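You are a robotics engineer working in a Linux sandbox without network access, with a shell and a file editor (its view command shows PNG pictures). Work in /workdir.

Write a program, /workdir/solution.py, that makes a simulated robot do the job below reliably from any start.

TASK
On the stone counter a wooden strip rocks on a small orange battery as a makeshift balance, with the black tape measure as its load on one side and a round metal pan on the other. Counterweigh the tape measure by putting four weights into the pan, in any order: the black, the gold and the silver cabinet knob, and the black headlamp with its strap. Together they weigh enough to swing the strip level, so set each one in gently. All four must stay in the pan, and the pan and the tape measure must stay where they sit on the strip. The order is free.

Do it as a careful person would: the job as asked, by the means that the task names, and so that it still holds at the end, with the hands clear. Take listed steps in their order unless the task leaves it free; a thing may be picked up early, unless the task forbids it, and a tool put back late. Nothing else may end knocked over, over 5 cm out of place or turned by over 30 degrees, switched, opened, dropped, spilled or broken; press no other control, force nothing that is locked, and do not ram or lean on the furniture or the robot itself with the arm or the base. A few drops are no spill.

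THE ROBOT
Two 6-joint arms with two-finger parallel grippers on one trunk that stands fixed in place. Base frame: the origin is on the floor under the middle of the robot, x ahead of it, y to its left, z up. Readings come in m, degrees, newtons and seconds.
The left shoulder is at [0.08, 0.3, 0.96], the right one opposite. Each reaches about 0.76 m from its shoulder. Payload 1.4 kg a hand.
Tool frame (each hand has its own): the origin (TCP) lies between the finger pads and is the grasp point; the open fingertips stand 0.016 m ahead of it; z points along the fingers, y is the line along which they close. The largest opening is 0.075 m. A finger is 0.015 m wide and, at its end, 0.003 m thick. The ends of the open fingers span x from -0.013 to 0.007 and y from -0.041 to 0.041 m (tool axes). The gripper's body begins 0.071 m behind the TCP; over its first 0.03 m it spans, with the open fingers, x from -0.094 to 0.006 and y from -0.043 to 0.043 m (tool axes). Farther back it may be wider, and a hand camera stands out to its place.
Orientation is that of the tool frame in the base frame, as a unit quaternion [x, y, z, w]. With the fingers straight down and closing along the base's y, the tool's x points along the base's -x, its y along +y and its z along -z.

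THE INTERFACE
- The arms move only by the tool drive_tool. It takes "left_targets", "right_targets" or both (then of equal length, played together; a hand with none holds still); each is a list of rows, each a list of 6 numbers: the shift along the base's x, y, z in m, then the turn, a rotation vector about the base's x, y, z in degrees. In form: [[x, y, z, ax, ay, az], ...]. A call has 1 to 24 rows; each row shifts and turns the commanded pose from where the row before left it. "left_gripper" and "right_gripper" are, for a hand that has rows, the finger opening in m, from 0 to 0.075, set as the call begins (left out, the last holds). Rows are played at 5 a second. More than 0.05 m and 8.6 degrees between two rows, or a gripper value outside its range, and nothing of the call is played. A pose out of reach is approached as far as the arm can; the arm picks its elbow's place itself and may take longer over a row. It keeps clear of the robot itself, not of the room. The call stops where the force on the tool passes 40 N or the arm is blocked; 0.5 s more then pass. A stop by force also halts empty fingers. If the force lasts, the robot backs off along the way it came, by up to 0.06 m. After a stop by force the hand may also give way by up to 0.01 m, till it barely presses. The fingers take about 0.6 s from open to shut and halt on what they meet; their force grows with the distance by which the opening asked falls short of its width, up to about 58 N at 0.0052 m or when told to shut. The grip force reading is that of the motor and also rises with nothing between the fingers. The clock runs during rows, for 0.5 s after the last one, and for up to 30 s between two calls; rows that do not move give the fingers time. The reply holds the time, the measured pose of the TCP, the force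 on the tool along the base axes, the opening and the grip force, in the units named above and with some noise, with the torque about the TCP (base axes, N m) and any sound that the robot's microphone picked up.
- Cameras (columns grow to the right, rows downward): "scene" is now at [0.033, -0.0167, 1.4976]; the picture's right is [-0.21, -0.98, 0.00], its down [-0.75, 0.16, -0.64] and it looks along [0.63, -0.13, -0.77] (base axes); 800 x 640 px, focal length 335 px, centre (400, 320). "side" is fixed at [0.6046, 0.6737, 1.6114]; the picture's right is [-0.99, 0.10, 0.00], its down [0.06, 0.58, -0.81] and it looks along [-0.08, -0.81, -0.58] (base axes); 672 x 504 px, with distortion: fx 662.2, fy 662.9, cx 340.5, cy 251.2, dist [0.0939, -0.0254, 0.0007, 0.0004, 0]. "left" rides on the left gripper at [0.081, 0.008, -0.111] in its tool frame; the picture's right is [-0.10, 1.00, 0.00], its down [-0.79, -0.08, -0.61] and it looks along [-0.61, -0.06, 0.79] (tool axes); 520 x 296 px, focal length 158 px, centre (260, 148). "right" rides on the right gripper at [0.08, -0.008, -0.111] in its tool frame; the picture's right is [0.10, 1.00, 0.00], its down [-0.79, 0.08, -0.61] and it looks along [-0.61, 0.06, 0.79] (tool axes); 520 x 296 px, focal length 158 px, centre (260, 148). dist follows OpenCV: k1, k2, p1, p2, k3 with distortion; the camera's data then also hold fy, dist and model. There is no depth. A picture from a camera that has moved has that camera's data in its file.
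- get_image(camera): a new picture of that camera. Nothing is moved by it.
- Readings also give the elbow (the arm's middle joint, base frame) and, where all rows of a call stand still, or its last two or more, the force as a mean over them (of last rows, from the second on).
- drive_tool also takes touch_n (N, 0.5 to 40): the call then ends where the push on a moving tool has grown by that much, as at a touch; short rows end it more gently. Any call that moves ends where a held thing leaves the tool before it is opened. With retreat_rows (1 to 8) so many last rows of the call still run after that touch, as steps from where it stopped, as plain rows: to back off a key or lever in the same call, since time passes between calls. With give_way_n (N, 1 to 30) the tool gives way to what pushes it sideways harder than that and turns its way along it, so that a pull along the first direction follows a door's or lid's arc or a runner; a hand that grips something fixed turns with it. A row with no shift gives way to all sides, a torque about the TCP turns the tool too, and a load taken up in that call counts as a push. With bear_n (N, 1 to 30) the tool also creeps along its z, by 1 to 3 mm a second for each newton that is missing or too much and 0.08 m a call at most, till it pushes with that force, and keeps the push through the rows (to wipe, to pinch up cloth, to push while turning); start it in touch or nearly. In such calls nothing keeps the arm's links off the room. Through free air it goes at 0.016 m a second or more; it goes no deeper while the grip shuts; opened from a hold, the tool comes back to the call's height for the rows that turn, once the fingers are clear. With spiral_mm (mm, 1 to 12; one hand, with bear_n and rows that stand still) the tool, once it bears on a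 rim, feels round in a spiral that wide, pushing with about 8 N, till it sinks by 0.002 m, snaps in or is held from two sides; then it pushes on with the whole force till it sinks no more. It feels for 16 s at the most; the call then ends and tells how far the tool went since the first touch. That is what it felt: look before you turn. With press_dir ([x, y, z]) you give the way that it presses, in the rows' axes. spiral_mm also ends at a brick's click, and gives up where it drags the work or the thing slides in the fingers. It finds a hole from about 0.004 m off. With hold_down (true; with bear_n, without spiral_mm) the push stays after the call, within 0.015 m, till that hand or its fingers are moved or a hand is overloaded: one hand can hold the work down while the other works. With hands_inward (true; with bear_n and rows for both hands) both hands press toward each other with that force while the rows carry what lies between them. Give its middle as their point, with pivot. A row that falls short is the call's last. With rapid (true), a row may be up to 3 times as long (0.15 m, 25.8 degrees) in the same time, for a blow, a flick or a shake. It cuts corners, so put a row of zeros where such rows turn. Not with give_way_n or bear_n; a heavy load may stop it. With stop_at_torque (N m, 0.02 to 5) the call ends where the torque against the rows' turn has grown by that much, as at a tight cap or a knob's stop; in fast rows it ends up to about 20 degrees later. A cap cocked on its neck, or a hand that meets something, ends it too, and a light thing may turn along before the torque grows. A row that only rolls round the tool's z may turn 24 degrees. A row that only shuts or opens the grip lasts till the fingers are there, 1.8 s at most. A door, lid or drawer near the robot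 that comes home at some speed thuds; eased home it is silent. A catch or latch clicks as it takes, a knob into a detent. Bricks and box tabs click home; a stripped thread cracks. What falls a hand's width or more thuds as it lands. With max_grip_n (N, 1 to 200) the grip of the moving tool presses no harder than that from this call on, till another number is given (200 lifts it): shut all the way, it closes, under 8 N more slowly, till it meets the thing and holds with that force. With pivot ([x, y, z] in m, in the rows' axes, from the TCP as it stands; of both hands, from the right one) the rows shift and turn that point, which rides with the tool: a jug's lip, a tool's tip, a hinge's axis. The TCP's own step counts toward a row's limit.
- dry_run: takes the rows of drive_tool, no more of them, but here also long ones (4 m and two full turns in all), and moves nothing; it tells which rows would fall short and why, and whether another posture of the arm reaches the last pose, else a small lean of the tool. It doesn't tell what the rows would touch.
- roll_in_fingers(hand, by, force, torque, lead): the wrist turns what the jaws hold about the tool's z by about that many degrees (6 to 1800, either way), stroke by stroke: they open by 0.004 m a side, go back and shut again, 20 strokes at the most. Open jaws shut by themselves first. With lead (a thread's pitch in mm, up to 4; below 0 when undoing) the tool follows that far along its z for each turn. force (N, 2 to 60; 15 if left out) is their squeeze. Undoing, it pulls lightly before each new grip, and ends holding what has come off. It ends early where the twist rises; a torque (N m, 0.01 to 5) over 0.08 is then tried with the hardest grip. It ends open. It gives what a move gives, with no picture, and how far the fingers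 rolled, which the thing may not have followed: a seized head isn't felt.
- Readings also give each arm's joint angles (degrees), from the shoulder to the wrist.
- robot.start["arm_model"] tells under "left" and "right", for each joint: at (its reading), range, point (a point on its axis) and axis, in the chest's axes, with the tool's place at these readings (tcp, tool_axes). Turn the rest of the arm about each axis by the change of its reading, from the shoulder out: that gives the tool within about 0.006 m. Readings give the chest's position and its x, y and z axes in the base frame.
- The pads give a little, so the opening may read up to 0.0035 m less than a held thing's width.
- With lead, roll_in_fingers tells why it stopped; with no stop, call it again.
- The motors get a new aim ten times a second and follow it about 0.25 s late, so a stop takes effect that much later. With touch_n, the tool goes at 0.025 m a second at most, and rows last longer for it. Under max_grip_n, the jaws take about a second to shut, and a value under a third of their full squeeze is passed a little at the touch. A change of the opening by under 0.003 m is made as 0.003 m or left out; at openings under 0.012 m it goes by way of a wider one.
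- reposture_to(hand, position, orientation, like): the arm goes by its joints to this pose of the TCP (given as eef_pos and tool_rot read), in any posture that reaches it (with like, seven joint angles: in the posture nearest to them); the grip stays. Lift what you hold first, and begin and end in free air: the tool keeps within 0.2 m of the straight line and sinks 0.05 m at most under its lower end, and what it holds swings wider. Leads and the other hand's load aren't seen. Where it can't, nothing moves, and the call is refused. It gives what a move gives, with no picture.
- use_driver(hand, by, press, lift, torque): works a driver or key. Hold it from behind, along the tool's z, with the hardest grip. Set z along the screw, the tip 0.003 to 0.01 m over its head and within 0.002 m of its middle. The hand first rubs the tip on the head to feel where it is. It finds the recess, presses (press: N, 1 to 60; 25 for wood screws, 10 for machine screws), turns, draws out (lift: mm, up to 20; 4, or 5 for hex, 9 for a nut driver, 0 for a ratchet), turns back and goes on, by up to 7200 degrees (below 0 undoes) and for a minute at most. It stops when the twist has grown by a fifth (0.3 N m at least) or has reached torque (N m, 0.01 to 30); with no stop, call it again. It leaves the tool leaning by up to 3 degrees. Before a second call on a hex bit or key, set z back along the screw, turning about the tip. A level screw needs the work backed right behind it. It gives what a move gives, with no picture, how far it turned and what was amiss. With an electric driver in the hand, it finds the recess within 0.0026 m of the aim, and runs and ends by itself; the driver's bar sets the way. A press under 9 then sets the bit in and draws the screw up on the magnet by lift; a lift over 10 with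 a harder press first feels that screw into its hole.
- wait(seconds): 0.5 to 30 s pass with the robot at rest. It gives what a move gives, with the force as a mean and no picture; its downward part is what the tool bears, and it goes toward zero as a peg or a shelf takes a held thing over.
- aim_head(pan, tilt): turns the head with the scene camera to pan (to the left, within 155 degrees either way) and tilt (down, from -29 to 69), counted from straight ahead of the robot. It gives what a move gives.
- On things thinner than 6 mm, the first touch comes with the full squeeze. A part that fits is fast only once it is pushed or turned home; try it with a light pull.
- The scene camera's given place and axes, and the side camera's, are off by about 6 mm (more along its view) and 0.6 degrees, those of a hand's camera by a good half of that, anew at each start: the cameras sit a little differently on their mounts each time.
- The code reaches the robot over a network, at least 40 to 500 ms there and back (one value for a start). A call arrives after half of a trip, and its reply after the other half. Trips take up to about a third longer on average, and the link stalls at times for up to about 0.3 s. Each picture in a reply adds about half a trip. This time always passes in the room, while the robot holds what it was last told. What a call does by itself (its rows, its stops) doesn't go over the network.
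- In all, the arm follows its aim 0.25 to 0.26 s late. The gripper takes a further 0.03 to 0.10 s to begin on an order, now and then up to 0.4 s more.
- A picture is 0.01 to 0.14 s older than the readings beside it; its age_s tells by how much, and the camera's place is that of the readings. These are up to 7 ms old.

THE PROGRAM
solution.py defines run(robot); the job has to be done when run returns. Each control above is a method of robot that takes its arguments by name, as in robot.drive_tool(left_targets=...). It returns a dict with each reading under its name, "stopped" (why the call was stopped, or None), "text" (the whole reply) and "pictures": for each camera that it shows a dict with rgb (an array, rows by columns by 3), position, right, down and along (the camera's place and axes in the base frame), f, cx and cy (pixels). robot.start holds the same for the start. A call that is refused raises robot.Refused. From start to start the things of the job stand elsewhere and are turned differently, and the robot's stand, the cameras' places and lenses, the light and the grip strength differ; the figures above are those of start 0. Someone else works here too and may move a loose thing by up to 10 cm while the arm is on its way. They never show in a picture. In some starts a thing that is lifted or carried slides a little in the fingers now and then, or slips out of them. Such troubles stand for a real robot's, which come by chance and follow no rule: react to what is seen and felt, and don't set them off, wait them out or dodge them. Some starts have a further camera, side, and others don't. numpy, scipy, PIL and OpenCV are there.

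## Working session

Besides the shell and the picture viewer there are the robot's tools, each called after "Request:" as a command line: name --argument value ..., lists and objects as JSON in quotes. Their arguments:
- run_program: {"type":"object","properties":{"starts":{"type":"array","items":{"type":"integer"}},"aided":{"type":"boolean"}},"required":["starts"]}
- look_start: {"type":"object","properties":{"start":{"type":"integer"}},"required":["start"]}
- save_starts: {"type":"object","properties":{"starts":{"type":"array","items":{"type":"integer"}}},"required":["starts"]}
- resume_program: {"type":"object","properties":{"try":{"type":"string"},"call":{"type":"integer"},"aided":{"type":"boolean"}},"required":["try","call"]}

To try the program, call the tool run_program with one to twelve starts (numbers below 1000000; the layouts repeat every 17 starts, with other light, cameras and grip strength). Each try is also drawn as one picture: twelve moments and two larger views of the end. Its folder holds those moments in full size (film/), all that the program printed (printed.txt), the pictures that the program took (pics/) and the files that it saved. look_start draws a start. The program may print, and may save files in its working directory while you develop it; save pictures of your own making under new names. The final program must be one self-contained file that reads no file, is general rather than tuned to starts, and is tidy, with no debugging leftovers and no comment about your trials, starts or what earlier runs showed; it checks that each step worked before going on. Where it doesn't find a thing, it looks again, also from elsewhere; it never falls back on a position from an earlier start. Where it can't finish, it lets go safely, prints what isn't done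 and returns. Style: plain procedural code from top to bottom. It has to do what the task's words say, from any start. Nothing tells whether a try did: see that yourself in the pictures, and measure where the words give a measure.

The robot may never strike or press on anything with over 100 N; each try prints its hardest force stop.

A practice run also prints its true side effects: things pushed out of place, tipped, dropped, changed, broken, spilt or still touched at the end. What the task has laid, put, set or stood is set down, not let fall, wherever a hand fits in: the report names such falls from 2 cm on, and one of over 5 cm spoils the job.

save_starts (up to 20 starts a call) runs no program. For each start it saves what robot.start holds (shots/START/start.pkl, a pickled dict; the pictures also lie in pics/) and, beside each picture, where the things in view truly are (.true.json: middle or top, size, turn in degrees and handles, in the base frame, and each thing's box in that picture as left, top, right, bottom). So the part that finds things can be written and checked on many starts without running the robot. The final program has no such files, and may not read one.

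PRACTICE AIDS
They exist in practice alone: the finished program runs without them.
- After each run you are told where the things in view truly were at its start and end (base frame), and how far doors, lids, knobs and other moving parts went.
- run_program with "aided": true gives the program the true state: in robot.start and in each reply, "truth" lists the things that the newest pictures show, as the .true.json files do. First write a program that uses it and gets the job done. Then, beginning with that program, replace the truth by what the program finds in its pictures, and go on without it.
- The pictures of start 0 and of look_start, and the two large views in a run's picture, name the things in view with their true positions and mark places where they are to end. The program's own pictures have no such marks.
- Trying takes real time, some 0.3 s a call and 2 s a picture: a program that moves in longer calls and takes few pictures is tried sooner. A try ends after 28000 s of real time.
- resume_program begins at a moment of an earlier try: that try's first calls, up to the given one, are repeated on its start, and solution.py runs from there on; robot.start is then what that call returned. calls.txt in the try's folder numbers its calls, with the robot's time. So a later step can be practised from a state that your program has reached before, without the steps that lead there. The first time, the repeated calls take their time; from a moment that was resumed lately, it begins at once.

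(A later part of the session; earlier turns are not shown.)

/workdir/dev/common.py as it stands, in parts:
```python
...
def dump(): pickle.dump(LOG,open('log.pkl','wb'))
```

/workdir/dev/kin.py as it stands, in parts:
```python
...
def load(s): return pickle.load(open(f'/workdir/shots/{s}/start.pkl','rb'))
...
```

View /workdir/v/a.png

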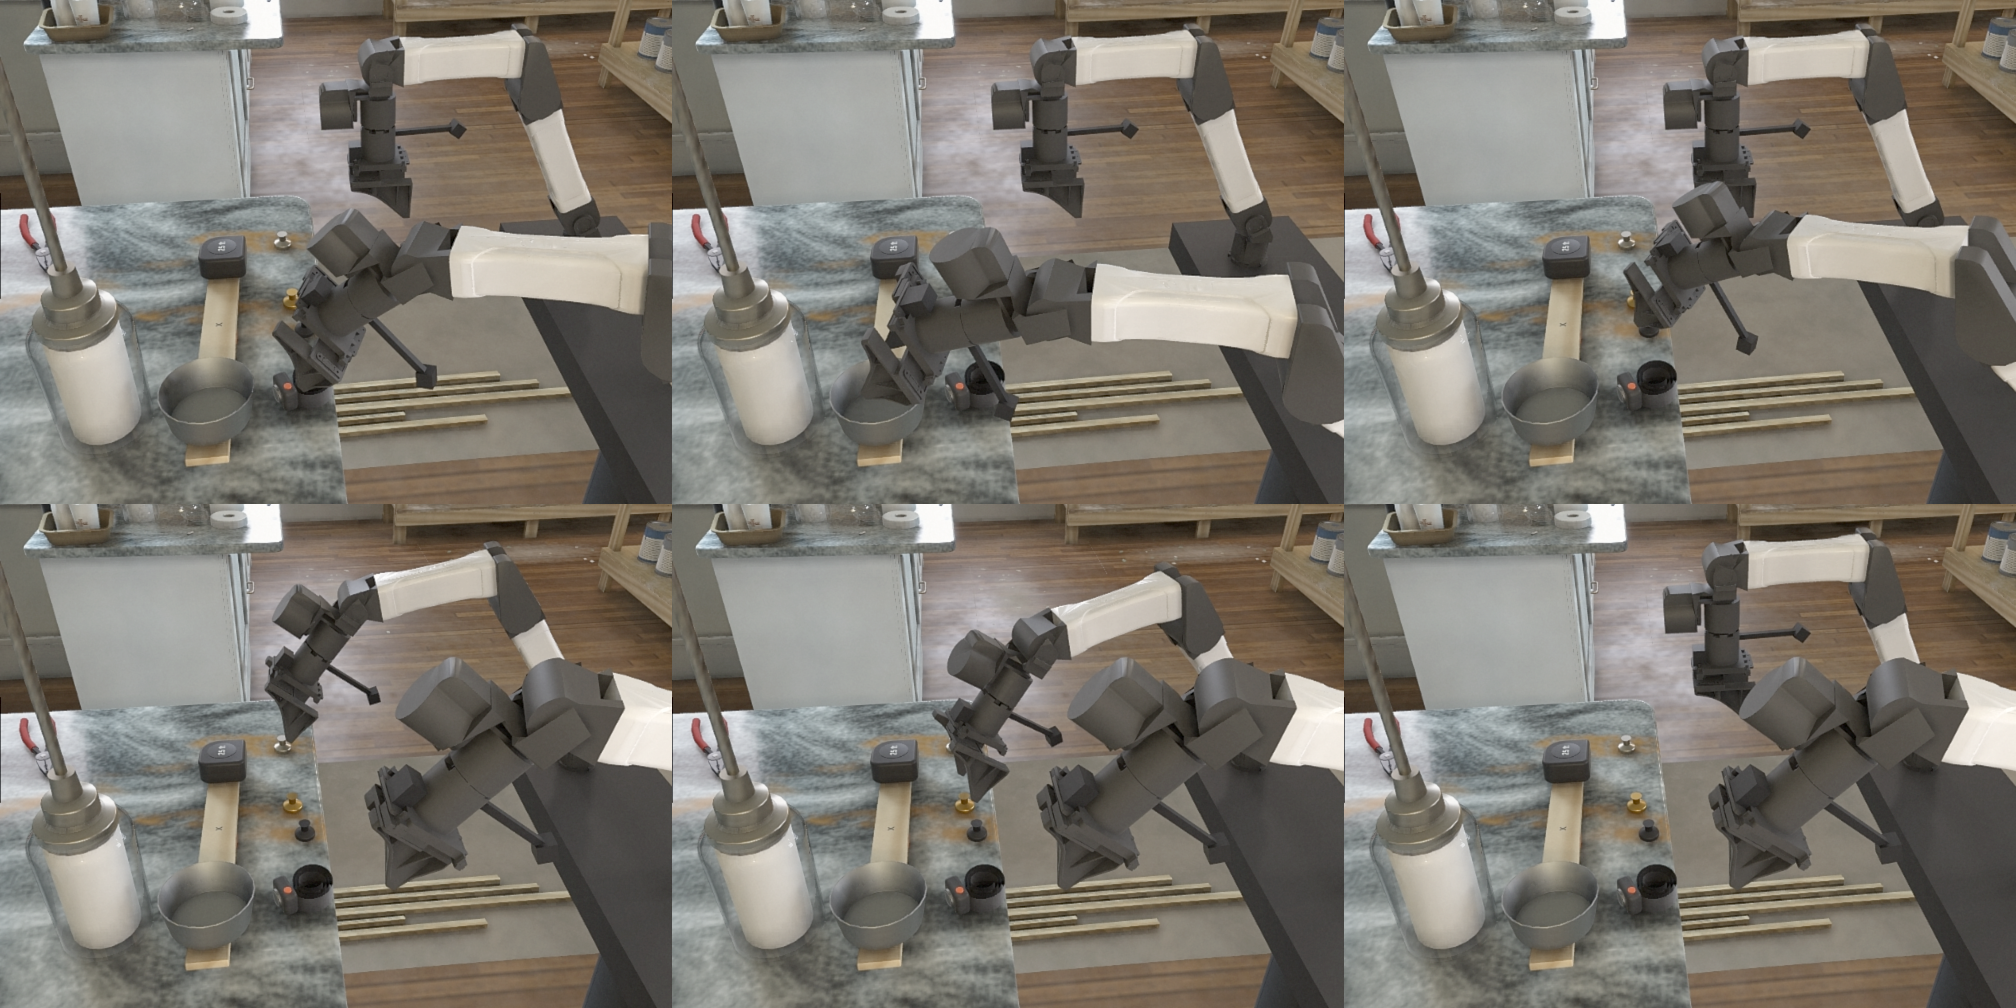

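```bash
cd /workdir/dev; cat > ov.py <<'EOF'
import numpy as np,cv2,pickle
from scipy.spatial.transform import Rotation as Rot
def proj(p,X):
    R=np.array([p['right'],p['down'],p['along']]);c=(np.asarray(X,float)-p['position'])@R.T
    x=c[...,0]/c[...,2];y=c[...,1]/c[...,2]
    if 'dist' in p:
        k1,k2,p1,p2,k3=p['dist'];r=x*x+y*y;g=1+k1*r+k2*r*r+k3*r**3
        x,y=x*g+2*p1*x*y+p2*(r+2*x*x),y*g+p1*(r+2*y*y)+2*p2*x*y
    uv=np.stack([p['f']*x+p['cx'],p.get('fy',p['f'])*y+p['cy']],-1)
    uv[c[...,2]<0.01]=np.nan
    return uv
def circ(r,z,n=48,c=(0,0)):
    a=np.linspace(0,2*np.pi,n+1);return np.stack([c[0]+r*np.cos(a),c[1]+r*np.sin(a),0*a+z],1)
def box(s):
    x,y,z=np.array(s)/2
    q=lambda z:np.array([[x,y,z],[-x,y,z],[-x,-y,z],[x,-y,z],[x,y,z]])
    return [q(z),q(-z)]+[np.array([q(z)[i],q(-z)[i]]) for i in range(4)]
def wires(T):
    out=[]
    for t in T:
        R=Rot.from_euler('z',t['yaw'],degrees=True).as_matrix()
        if t['name'] in('drain pan','tape measure','marked trim strip'): R=Rot.from_euler('x',4.1*(t['tilt']>2),degrees=True).as_matrix()@R
        if t['name']=='drain pan': L=[circ(.055,.023),circ(.055,-.023)]
        elif t['name']=='cabinet knob': L=[circ(.016,-.007),circ(.008,.013)]
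        else: L=box(t['size'])
        out+=[l@R.T+t['centre'] for l in L]
    return out
def draw(p,W,k=3,col=(0,255,0),im=None,gam=.75):
    if im is None:
        im=cv2.resize(p['rgb'][:,:,::-1],None,fx=k,fy=k,interpolation=cv2.INTER_CUBIC);im=(255*(im/255.)**gam).astype(np.uint8)
    for l in W:
        uv=proj(p,l)*k-.5
        for a,b in zip(uv[:-1],uv[1:]):
            if np.isfinite(a).all() and np.isfinite(b).all() and abs(a).max()<9e3 and abs(b).max()<9e3: cv2.line(im,tuple((a*16).astype(int)),tuple((b*16).astype(int)),col,1,cv2.LINE_AA,4)
    return im
EOF
python3 -c "
from ov import *
L=pickle.load(open('../runs/002_start0/log.pkl','rb'))
T=L[0][1]['truth'];W=wires(T)
P=[r['pictures'][t.split()[1]] for t,r in L if t.startswith('pic left') or t.startswith('pic right')]
ims=[cv2.rotate(draw(P[i],W,2),cv2.ROTATE_180)[150:] for i in (1,3,4,6,8,9,13,15)]
cv2.imwrite('../v/a.png',np.vstack([np.hstack(ims[i:i+2]) for i in range(0,8,2)]))
"
```

```text
(no output)
```

View /workdir/v/a.png

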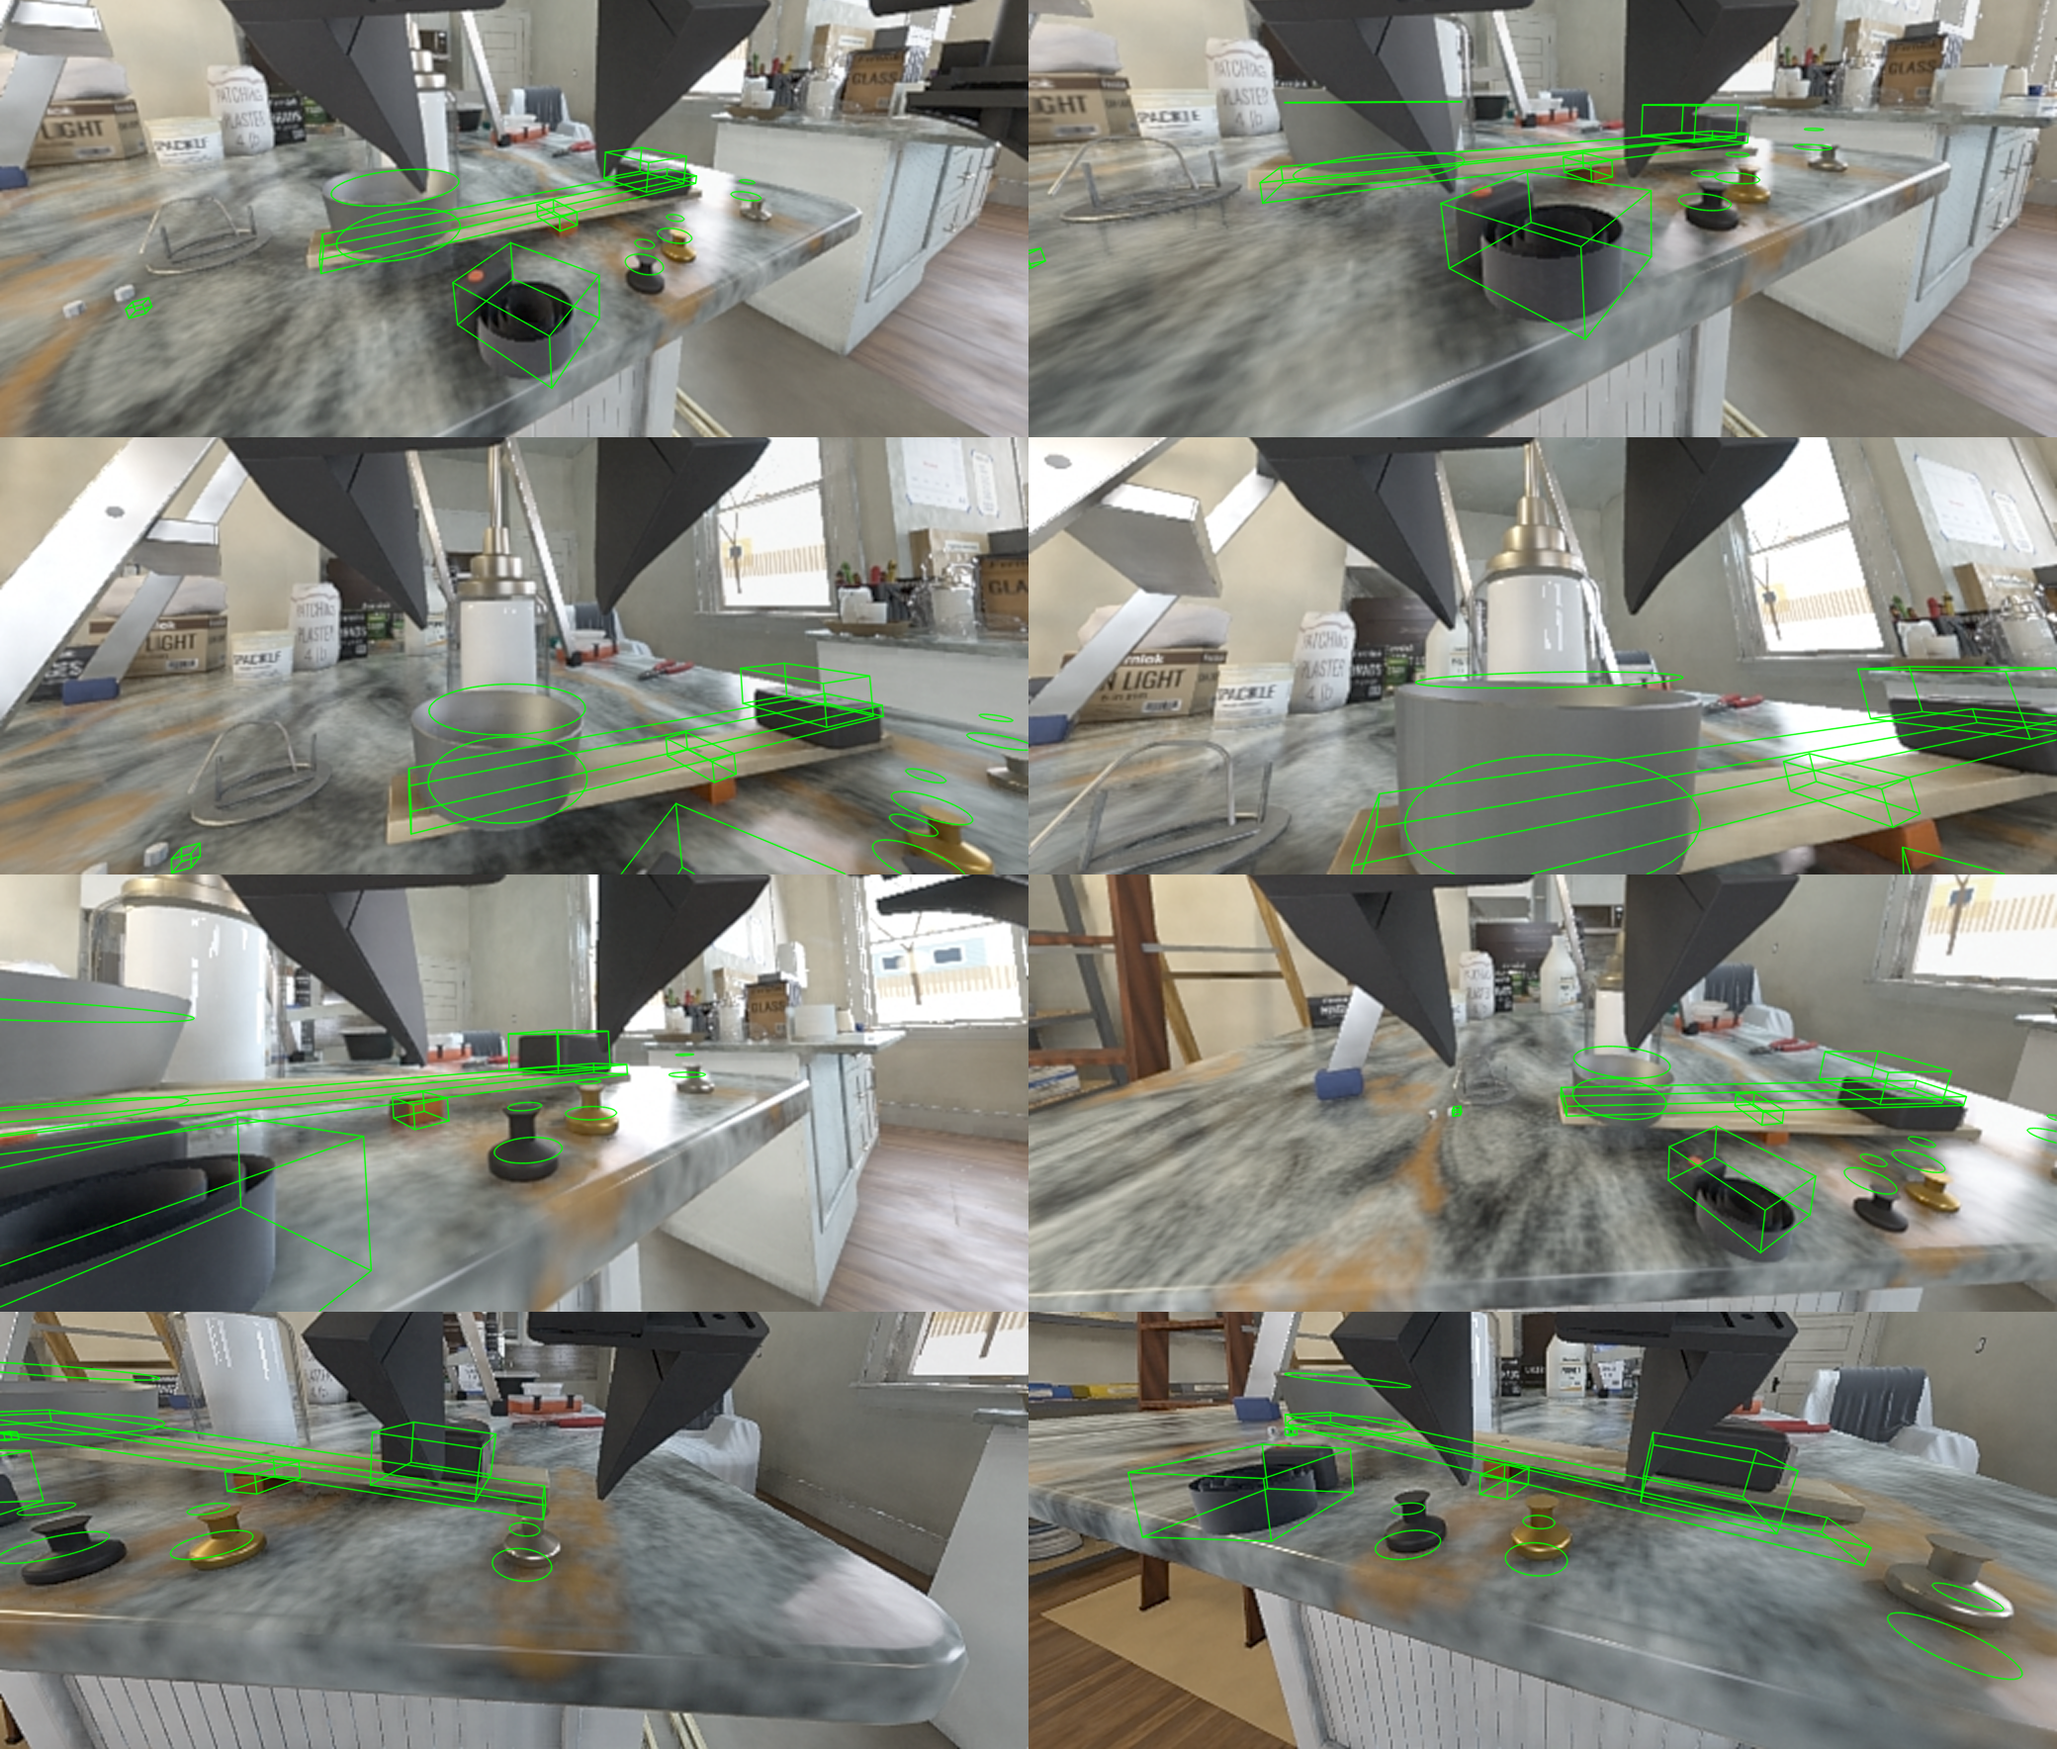

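```bash
cd /workdir/dev; cat > loc.py <<'EOF'
import numpy as np,cv2,pickle,time
from scipy.spatial.transform import Rotation as Rot
from scipy.optimize import least_squares
TOP=0.915
def camera(pic):
    R=Rot.from_matrix(np.array([pic['right'],pic['down'],pic['along']]).T).as_matrix()
    K=np.array([[pic['f'],0,pic['cx']-.5],[0,pic['f'],pic['cy']-.5],[0,0,1.]])
    return dict(R=R,p=np.array(pic['position'],float),K=K,rgb=pic['rgb'])
def project(c,X):
    q=(np.asarray(X,float)-c['p'])@c['R']@c['K'].T
    return q[...,:2]/np.maximum(q[...,2:],1e-3)
def on_plane(c,uv,z=TOP):
    uv=np.asarray(uv,float)
    d=np.concatenate([uv,np.ones(uv.shape[:-1]+(1,))],-1)@np.linalg.inv(c['K']).T@c['R'].T
    return c['p']+d*((z-c['p'][2])/np.minimum(d[...,2:],-1e-4))
def plane_h(c,z=TOP):
    return c['K']@c['R'].T@np.c_[[1,0,0],[0,1,0],np.array([0,0,z])-c['p']]
def shifted(c,v):
    return dict(c,p=c['p']+v[:3],R=Rot.from_rotvec(v[3:6]).as_matrix()@c['R'])
def warp(im,H,shape,k=3):
    S=np.array([[1/k,0,.5/k-.5],[0,1/k,.5/k-.5],[0,0,1]])
    big=cv2.warpPerspective(im,H@S,(shape[1]*k,shape[0]*k),flags=cv2.INTER_LINEAR|cv2.WARP_INVERSE_MAP,borderMode=cv2.BORDER_REPLICATE)
    return cv2.resize(big,shape[::-1],interpolation=cv2.INTER_AREA)
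def grey(c): return np.log(c['rgb'].astype(np.float32).mean(2)+12)
def flatten(im,m,s):
    m=m.astype(np.float32);b=lambda a,s:cv2.GaussianBlur(a*m,(0,0),s)/(cv2.GaussianBlur(m,(0,0),s)+1e-4)
    d=b(im,.7)-b(im,s)
    return d/np.sqrt(b(d*d,2*s)+2e-4)*m
def cover(c,solids,grow=2):
    m=np.zeros(c['rgb'].shape[:2],np.uint8)
    for X in solids:
        X=X[((X-c['p'])@c['R'][:,2])>0.005]
        if len(X)>2: cv2.fillConvexPoly(m,cv2.convexHull(np.clip(project(c,X),-3000,3000).astype(np.int32)),1)
    return cv2.dilate(m,np.ones((2*grow+1,)*2,np.uint8))>0
def locate(c,head,solids,own,bounds,dbg=None,reach=(22,8,4,3)):
    start=c;shape=c['rgb'].shape[:2];g=grey(c);G=grey(head)
    grid=np.dstack(np.meshgrid(np.arange(shape[1]),np.arange(shape[0])))
    hid=cover(head,solids,1).astype(np.float32);v=np.zeros(6)
    for r in reach:
        H=plane_h(head)@np.linalg.inv(plane_h(c));X=on_plane(c,grid)
        m=(X[...,0]>bounds[0])&(X[...,0]<bounds[1])&(X[...,1]>bounds[2])&(X[...,1]<bounds[3])
        mine=m&~own&~cover(c,solids,2);both=mine&(warp(hid,H,shape,1)<.1)
        A=flatten(warp(G,H,shape),both,6)
        soft=warp(warp(g,np.linalg.inv(H),G.shape,2),H,shape,1) if r<10 else g
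        B=flatten(soft,mine if r<10 else ~own,6)
        B=cv2.copyMakeBorder(B,r,r,r,r,0)
        w,h=(24,12) if r>10 else (14,8)
        P,U,Wt=[],[],[]
        for y in range(h,shape[0]-h,6):
            for x in range(w,shape[1]-w,12):
                if both[y-h:y+h+1,x-w:x+w+1].mean()<.6 or not both[y,x]: continue
                s=cv2.matchTemplate(B[y-h:y+h+2*r+1,x-w:x+w+2*r+1],A[y-h:y+h+1,x-w:x+w+1],cv2.TM_CCOEFF_NORMED)
                _,top,_,(i,j)=cv2.minMaxLoc(s)
                if top<.45 or not(0<i<2*r and 0<j<2*r): continue
                gr=np.array([s[j,i+1]-s[j,i-1],s[j+1,i]-s[j-1,i]])/2
                xy=(s[j+1,i+1]+s[j-1,i-1]-s[j+1,i-1]-s[j-1,i+1])/4
                Hs=-np.array([[s[j,i+1]+s[j,i-1]-2*top,xy],[xy,s[j+1,i]+s[j-1,i]-2*top]])
                e,V=np.linalg.eigh(Hs)
                if e[0]<=1e-4: continue
                d=np.clip(np.linalg.solve(Hs,gr),-1,1)
                P.append(X[y,x]);U.append([x+i-r+d[0],y+j-r+d[1]]);Wt.append((V*np.sqrt(np.minimum(e/(1.05-top),.6))).T)
        if len(P)<8: return c,0,v
        P,U,Wt=np.array(P),np.array(U),np.array(Wt)
        res=lambda v:np.einsum('nij,nj->ni',Wt,project(shifted(start,v),P)-U)
        prior=1/np.array([.012]*3+[.07]*3)
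        for s in ([12,6,3,1.5,.8] if r>10 else [2,1,.5,.5]):
            for _ in range(2):
                e=res(v);J=np.stack([(res(v+d)-e)/1e-5 for d in np.eye(6)*1e-5],-1)
                wt=1/(1+(e*e).sum(1)/s**2)**2
                N=np.einsum('n,nia,nib->ab',wt,J,J)+np.diag(prior**2)
                v=v-np.linalg.solve(N,np.einsum('n,nia,ni->a',wt,J,e)+prior**2*v)
        c=shifted(start,v);good=np.linalg.norm(res(v),axis=1)<.6
    if dbg is not None: dbg.update(A=A,B=B[r:-r,r:-r],U=U,good=good,sd=np.sqrt(np.diag(np.linalg.inv(N))))
    return c,int(good.sum()),v
EOF
cat > t1.py <<'EOF'
from loc import *
import ov
L=pickle.load(open('../runs/002_start0/log.pkl','rb'))
T=L[0][1]['truth'];W=ov.wires(T)
head=camera(L[0][1]['pictures']['scene'])
solids=[np.vstack(ov.wires([t])+[ov.wires([t])[0]]) for t in T]
solids+=[np.vstack([ov.circ(.06,z,12,(.85,.056)) for z in (.93,1.1)])]
P=[r['pictures'][t.split()[1]] for t,r in L if t.startswith('pic left') or t.startswith('pic right')]
own=np.zeros((296,520),bool)
m=np.zeros((296,520),np.uint8);cv2.fillPoly(m,[np.array([[220,124],[222,215],[296,215],[300,120],[412,205],[400,296],[120,296],[125,205]])],1);own=m>0
ims=[]
def topic(c): return dict(position=c['p'],right=c['R'][:,0],down=c['R'][:,1],along=c['R'][:,2],f=c['K'][0,0],cx=c['K'][0,2]+.5,cy=c['K'][1,2]+.5,rgb=c['rgb'])
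out=[]
for i,p in enumerate(P):
    t=time.time();d={}
    c,n,v=locate(camera(p),head,solids,own,(.565,1.3,-.38,.8),d)
    out.append(c)
    print(i,n,len(d.get('U',[])),np.round(v[:3]*1000,1),np.round(np.degrees(v[3:]),2),'sd',np.round(d.get('sd',np.zeros(6))*[1e3,1e3,1e3,57,57,57],2),round(time.time()-t,2))
    if i in (1,3,4,6,8,9,13,15):
        im=ov.draw(topic(c),W,2)
        for u,g in zip(d['U'],d['good']): cv2.circle(im,tuple((u*2).astype(int)),2,(255,0,0) if g else (0,0,255),-1)
        ims.append(cv2.rotate(im,cv2.ROTATE_180)[190:,60:-60])
cv2.imwrite('../v/a.png',np.vstack([np.hstack(ims[i:i+2]) for i in range(0,8,2)]))
pickle.dump(out,open('c0.pkl','wb'))
EOF
python3 t1.py
```

```text
0 18 33 [-0.6 -2.2  1.2] [ 1.68 -0.23  1.14] sd [7.07 7.57 8.53 0.66 1.38 0.94] 0.54
1 308 331 [  1.7 -10.   -4.3] [-2.69  0.48  1.96] sd [0.43 0.49 0.62 0.1  0.1  0.06] 0.71
2 268 289 [ 2.7 -8.4 -4.5] [-2.65  0.49  2.09] sd [0.37 0.39 0.47 0.12 0.11 0.08] 0.69
3 235 252 [ 2.4 -8.4 -4.1] [-2.77  0.47  1.76] sd [0.34 0.36 0.44 0.13 0.13 0.08] 0.74
4 229 271 [ 1.8 -8.5 -0.9] [-2.99  0.18  0.81] sd [0.46 0.75 0.71 0.07 0.12 0.07] 0.59
5 107 125 [-0.8 -6.4 -0. ] [-3.09 -0.22  0.08] sd [1.27 1.94 1.55 0.12 0.2  0.2 ] 0.45
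6 69 86 [-0.8 -7.  -0.2] [-3.06 -0.22  0.61] sd [2.04 2.54 1.74 0.19 0.25 0.3 ] 0.5
7 98 107 [ -2.9 -11.1   0.8] [-1.67  1.17  0.95] sd [1.06 1.13 1.39 0.23 0.16 0.15] 0.45
8 47 50 [ 1.9 -8.2 -2.4] [-2.17  1.08  1.05] sd [1.61 1.18 1.77 0.44 0.49 0.42] 0.38
9 263 286 [ 4.5 -6.  -2.9] [-3.04 -0.59  1.71] sd [0.54 0.52 0.89 0.06 0.14 0.06] 0.83
10 267 287 [ 4.4 -6.2 -2.5] [-3.02 -0.57  1.68] sd [0.55 0.53 0.91 0.06 0.14 0.06] 0.71
11 268 291 [ 4.6 -6.  -2.7] [-3.01 -0.63  1.76] sd [0.55 0.54 0.94 0.06 0.14 0.06] 0.61
12 126 134 [-1.1  1.  -2.3] [ 3.64  3.28 -0.65] sd [0.93 0.8  1.31 0.17 0.23 0.14] 0.37
13 99 118 [-1.9  1.6 -1.9] [ 3.81  2.99 -0.47] sd [0.78 0.86 1.09 0.22 0.29 0.24] 0.38
14 213 229 [-2.7 -2.7 -2.2] [ 2.58  3.81 -0.73] sd [0.55 0.53 0.78 0.08 0.16 0.08] 0.48
15 163 178 [-3.3 -1.6 -1.9] [ 2.43  4.05 -0.54] sd [0.45 0.45 0.68 0.09 0.23 0.12] 0.63
16 214 234 [-2.8 -2.9 -3.6] [ 2.55  3.97 -0.71] sd [0.56 0.53 0.81 0.08 0.16 0.08] 0.67
```

View /workdir/v/a.png

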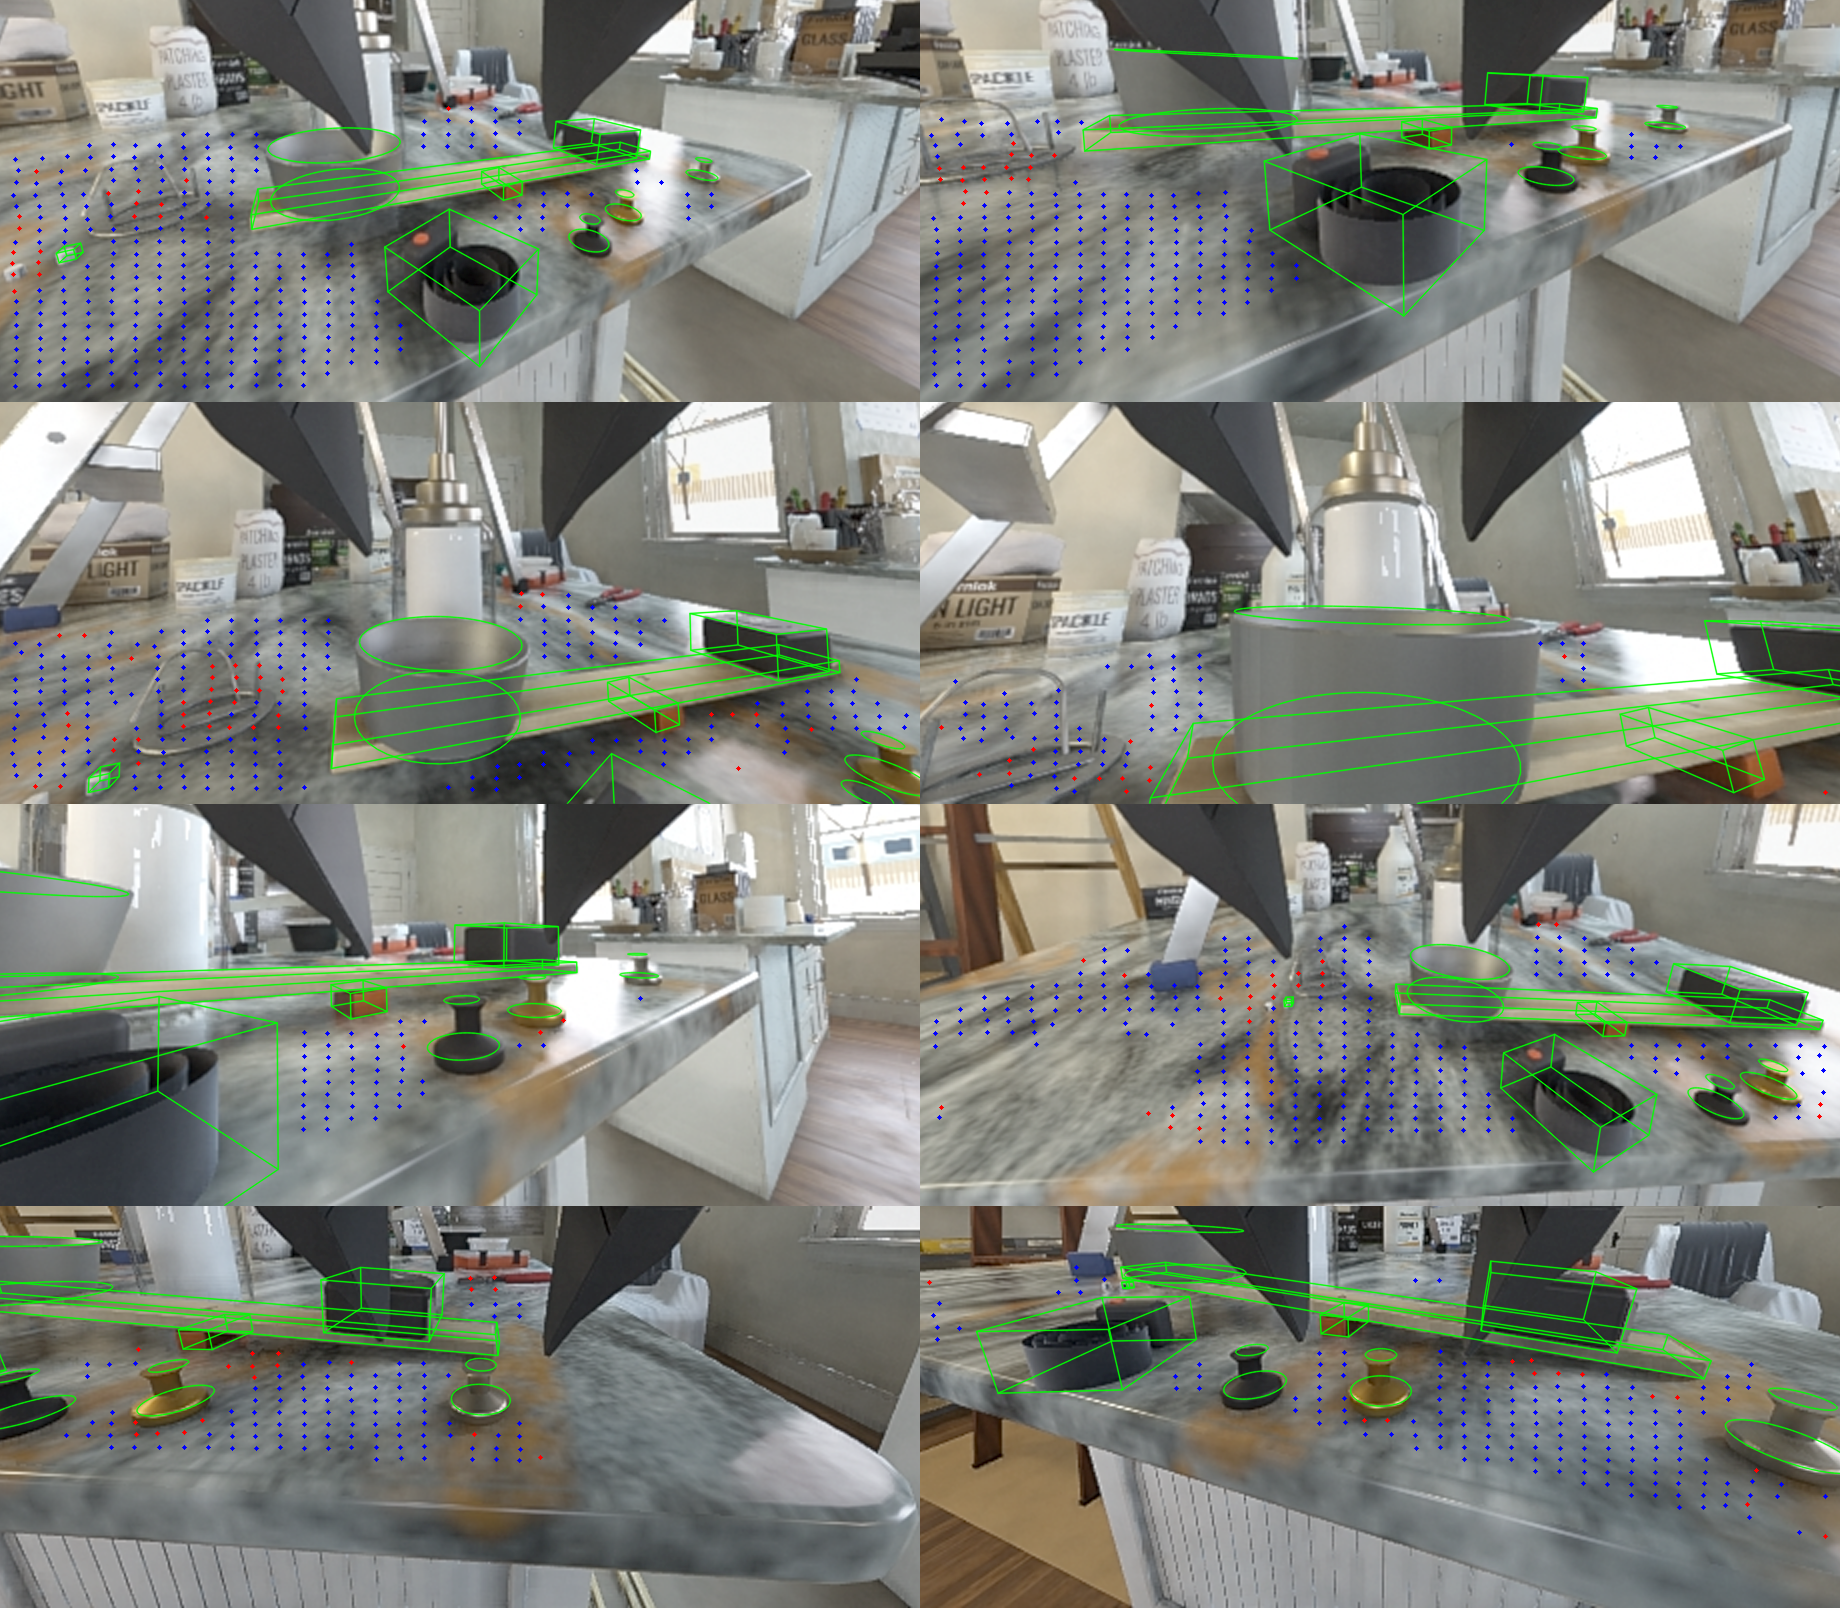

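```bash
cd /workdir/dev; cat >> ov.py <<'EOF'
def virt(c,target,half,n=600,gam=.55):
    """virtual upright camera aimed at target; returns image and cam; half = half width in m at target"""
    target=np.array(target,float);d=target-c['p'];D=np.linalg.norm(d);z=d/D;x=np.cross(z,[0,0,1]);x/=np.linalg.norm(x);y=np.cross(z,x)
    K=np.array([[n/2*D/half,0,n/2-.5],[0,n/2*D/half,n/2-.5],[0,0,1]]);R=np.c_[x,y,z]
    H=c['K']@c['R'].T@R@np.linalg.inv(K)
    im=cv2.warpPerspective(np.ascontiguousarray(c['rgb'][:,:,::-1]),H,(n,n),flags=cv2.INTER_CUBIC|cv2.WARP_INVERSE_MAP)
    im=(255*(im/255.)**gam).astype(np.uint8)
    return im,dict(position=c['p'],right=x,down=y,along=z,f=K[0,0],cx=n/2,cy=n/2)
EOF
cat > t2.py <<'EOF'
from loc import *
import ov
C=pickle.load(open('c0.pkl','rb'))
ims=[]
for i,t,h in [(8,[.583,-.084,.928],.025),(15,[.61,-.317,.928],.025),(15,[.599,-.151,.928],.025),(1,[.588,.037,.933],.05),(3,[.588,.037,.933],.05),(15,[.588,.037,.933],.05),(4,[.71,.1,.98],.075),(5,[.71,.1,.98],.075),(9,[.588,.037,.933],.05)]:
    im,v=ov.virt(C[i],t,h,500);ims.append(im)
    print(i,np.degrees(np.arcsin(v['along'][2])),np.degrees(np.arctan2(v['along'][1],v['along'][0])),np.linalg.norm(C[i]['p']-t))
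cv2.imwrite('../v/a.png',np.vstack([np.hstack(ims[i:i+3]) for i in range(0,9,3)]))
EOF
python3 t2.py
```

```text
8 -17.64533372580488 -36.69625255092221 0.1509612780615938
15 -21.418146477576897 -37.59786100275804 0.20856764283587267
15 -26.836112807650977 18.407747388665577 0.1687111980972049
1 -38.89993179702338 -26.59509891220926 0.2491086784616463
3 -25.048512446452776 -25.890308198409528 0.15886727516133736
15 -14.769403416571299 60.76274065523679 0.279147802859059
4 -23.5899980901341 -15.165129554976954 0.2462097259654437
5 -18.90138640481208 -17.949731681394546 0.17463137746870763
9 -36.158547819826445 -37.11625828252999 0.338020342387323
```

View /workdir/v/a.png

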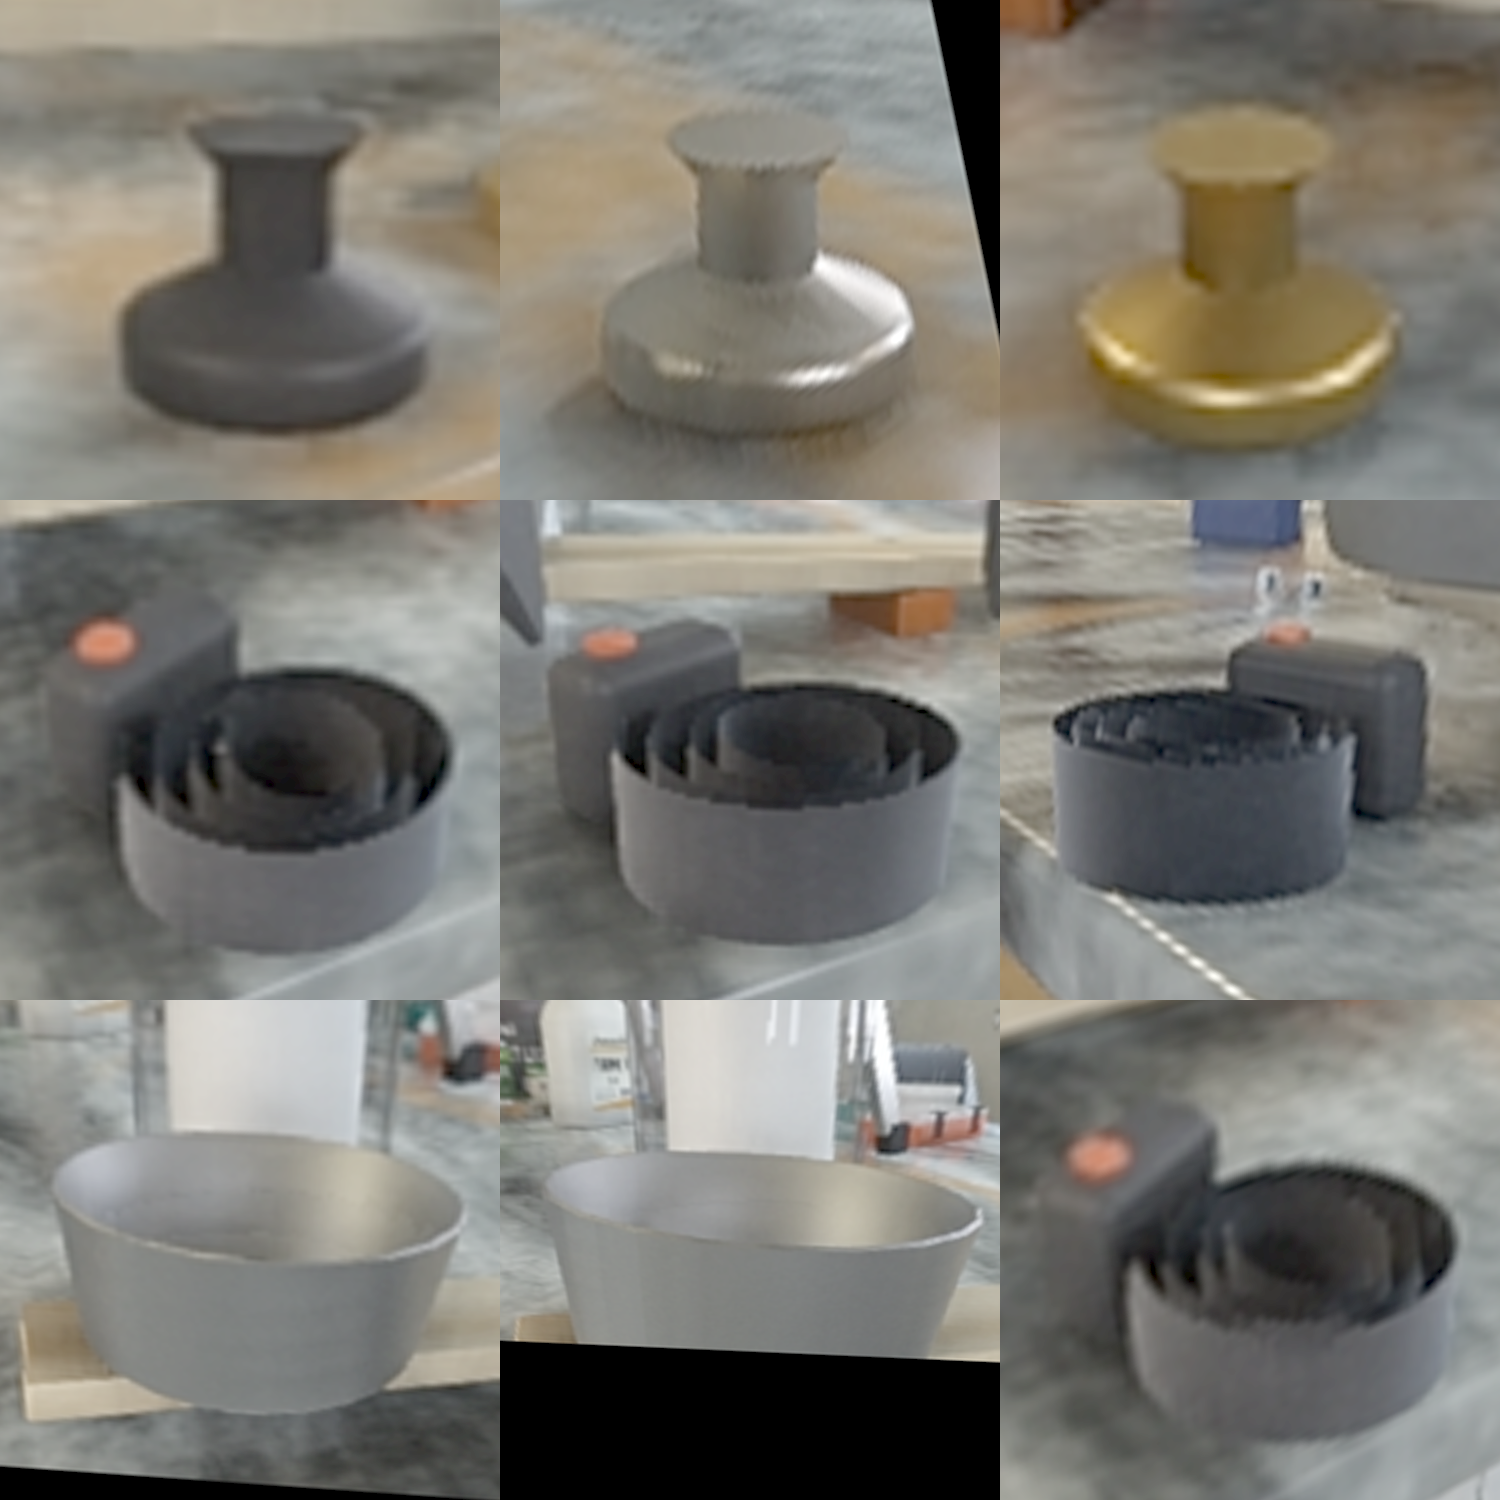

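```bash
cd /workdir/dev; cat > t3.py <<'EOF'
from loc import *
import ov,json,kin
C=pickle.load(open('c0.pkl','rb'))
def topic(c): return dict(position=c['p'],right=c['R'][:,0],down=c['R'][:,1],along=c['R'][:,2],f=c['K'][0,0],cx=c['K'][0,2]+.5,cy=c['K'][1,2]+.5,rgb=c['rgb'])
def rect(p,t,z,off=(0,0)):
    g=(np.arange(440)-219.5)/4000
    u,v=np.meshgrid(g,-g)
    X=np.dstack([u,v,0*u])@Rot.from_euler('z',t['yaw'],degrees=True).as_matrix().T+[t['centre'][0],t['centre'][1],TOP+z]
    uv=(ov.proj(p,X)-.5+off).astype(np.float32)
    im=cv2.remap(np.ascontiguousarray(p['rgb'][:,:,::-1]),uv,None,cv2.INTER_CUBIC)
    im=(255*np.clip(im/170.,0,1)**.6).astype(np.uint8)
    for k in range(20,440,40):
        for j in range(20,440,40): cv2.circle(im,(k,j),1 if (k,j)!=(220,220) else 4,(0,255,0),-1)
    return im
rows=[[],[]]
T=[t for t in json.load(open('../shots/0/pics/000_scene.true.json'))['things'] if t['name']=='headlamp'][0]
ims=[rect(topic(C[1]),T,.025),rect(topic(C[2]),T,.025),rect(topic(C[1]),T,.034),rect(topic(C[3]),T,.025)]
for s in (1,3,4,11,14,15,12,9):
    p=kin.load(s)['pictures']['side'];TT=json.load(open(f'../shots/{s}/pics/000_side.true.json'))['things']
    t=[t for t in TT if t['name']=='headlamp'][0]
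    X=np.vstack(ov.wires([t]));uv=ov.proj(p,X);b=np.r_[uv.min(0),uv.max(0)]
    d=np.array(t['box'])-b;print(s,np.round(d,1))
    ims.append(rect(p,t,.025,(d[:2]+d[2:])/2))
cv2.imwrite('../v/a.png',np.vstack([np.hstack(ims[i:i+4]) for i in range(0,12,4)]))
EOF
python3 t3.py
```

```text
1 [ 6.5  8.3  1.3 -2.3]
3 [  8.6   0.7  -6.8 -14. ]
4 [11.3 13.1 -1.3 -0.9]
11 [11.   8.9 -8.2 -9.8]
14 [ 13.8   5.4  -6.4 -13.5]
15 [ 14.6  10.1  -3.1 -11.1]
12 [ 3.5 11.6 -9.2 -5. ]
9 [ 2.6  7.2 -9.2 -4. ]
```

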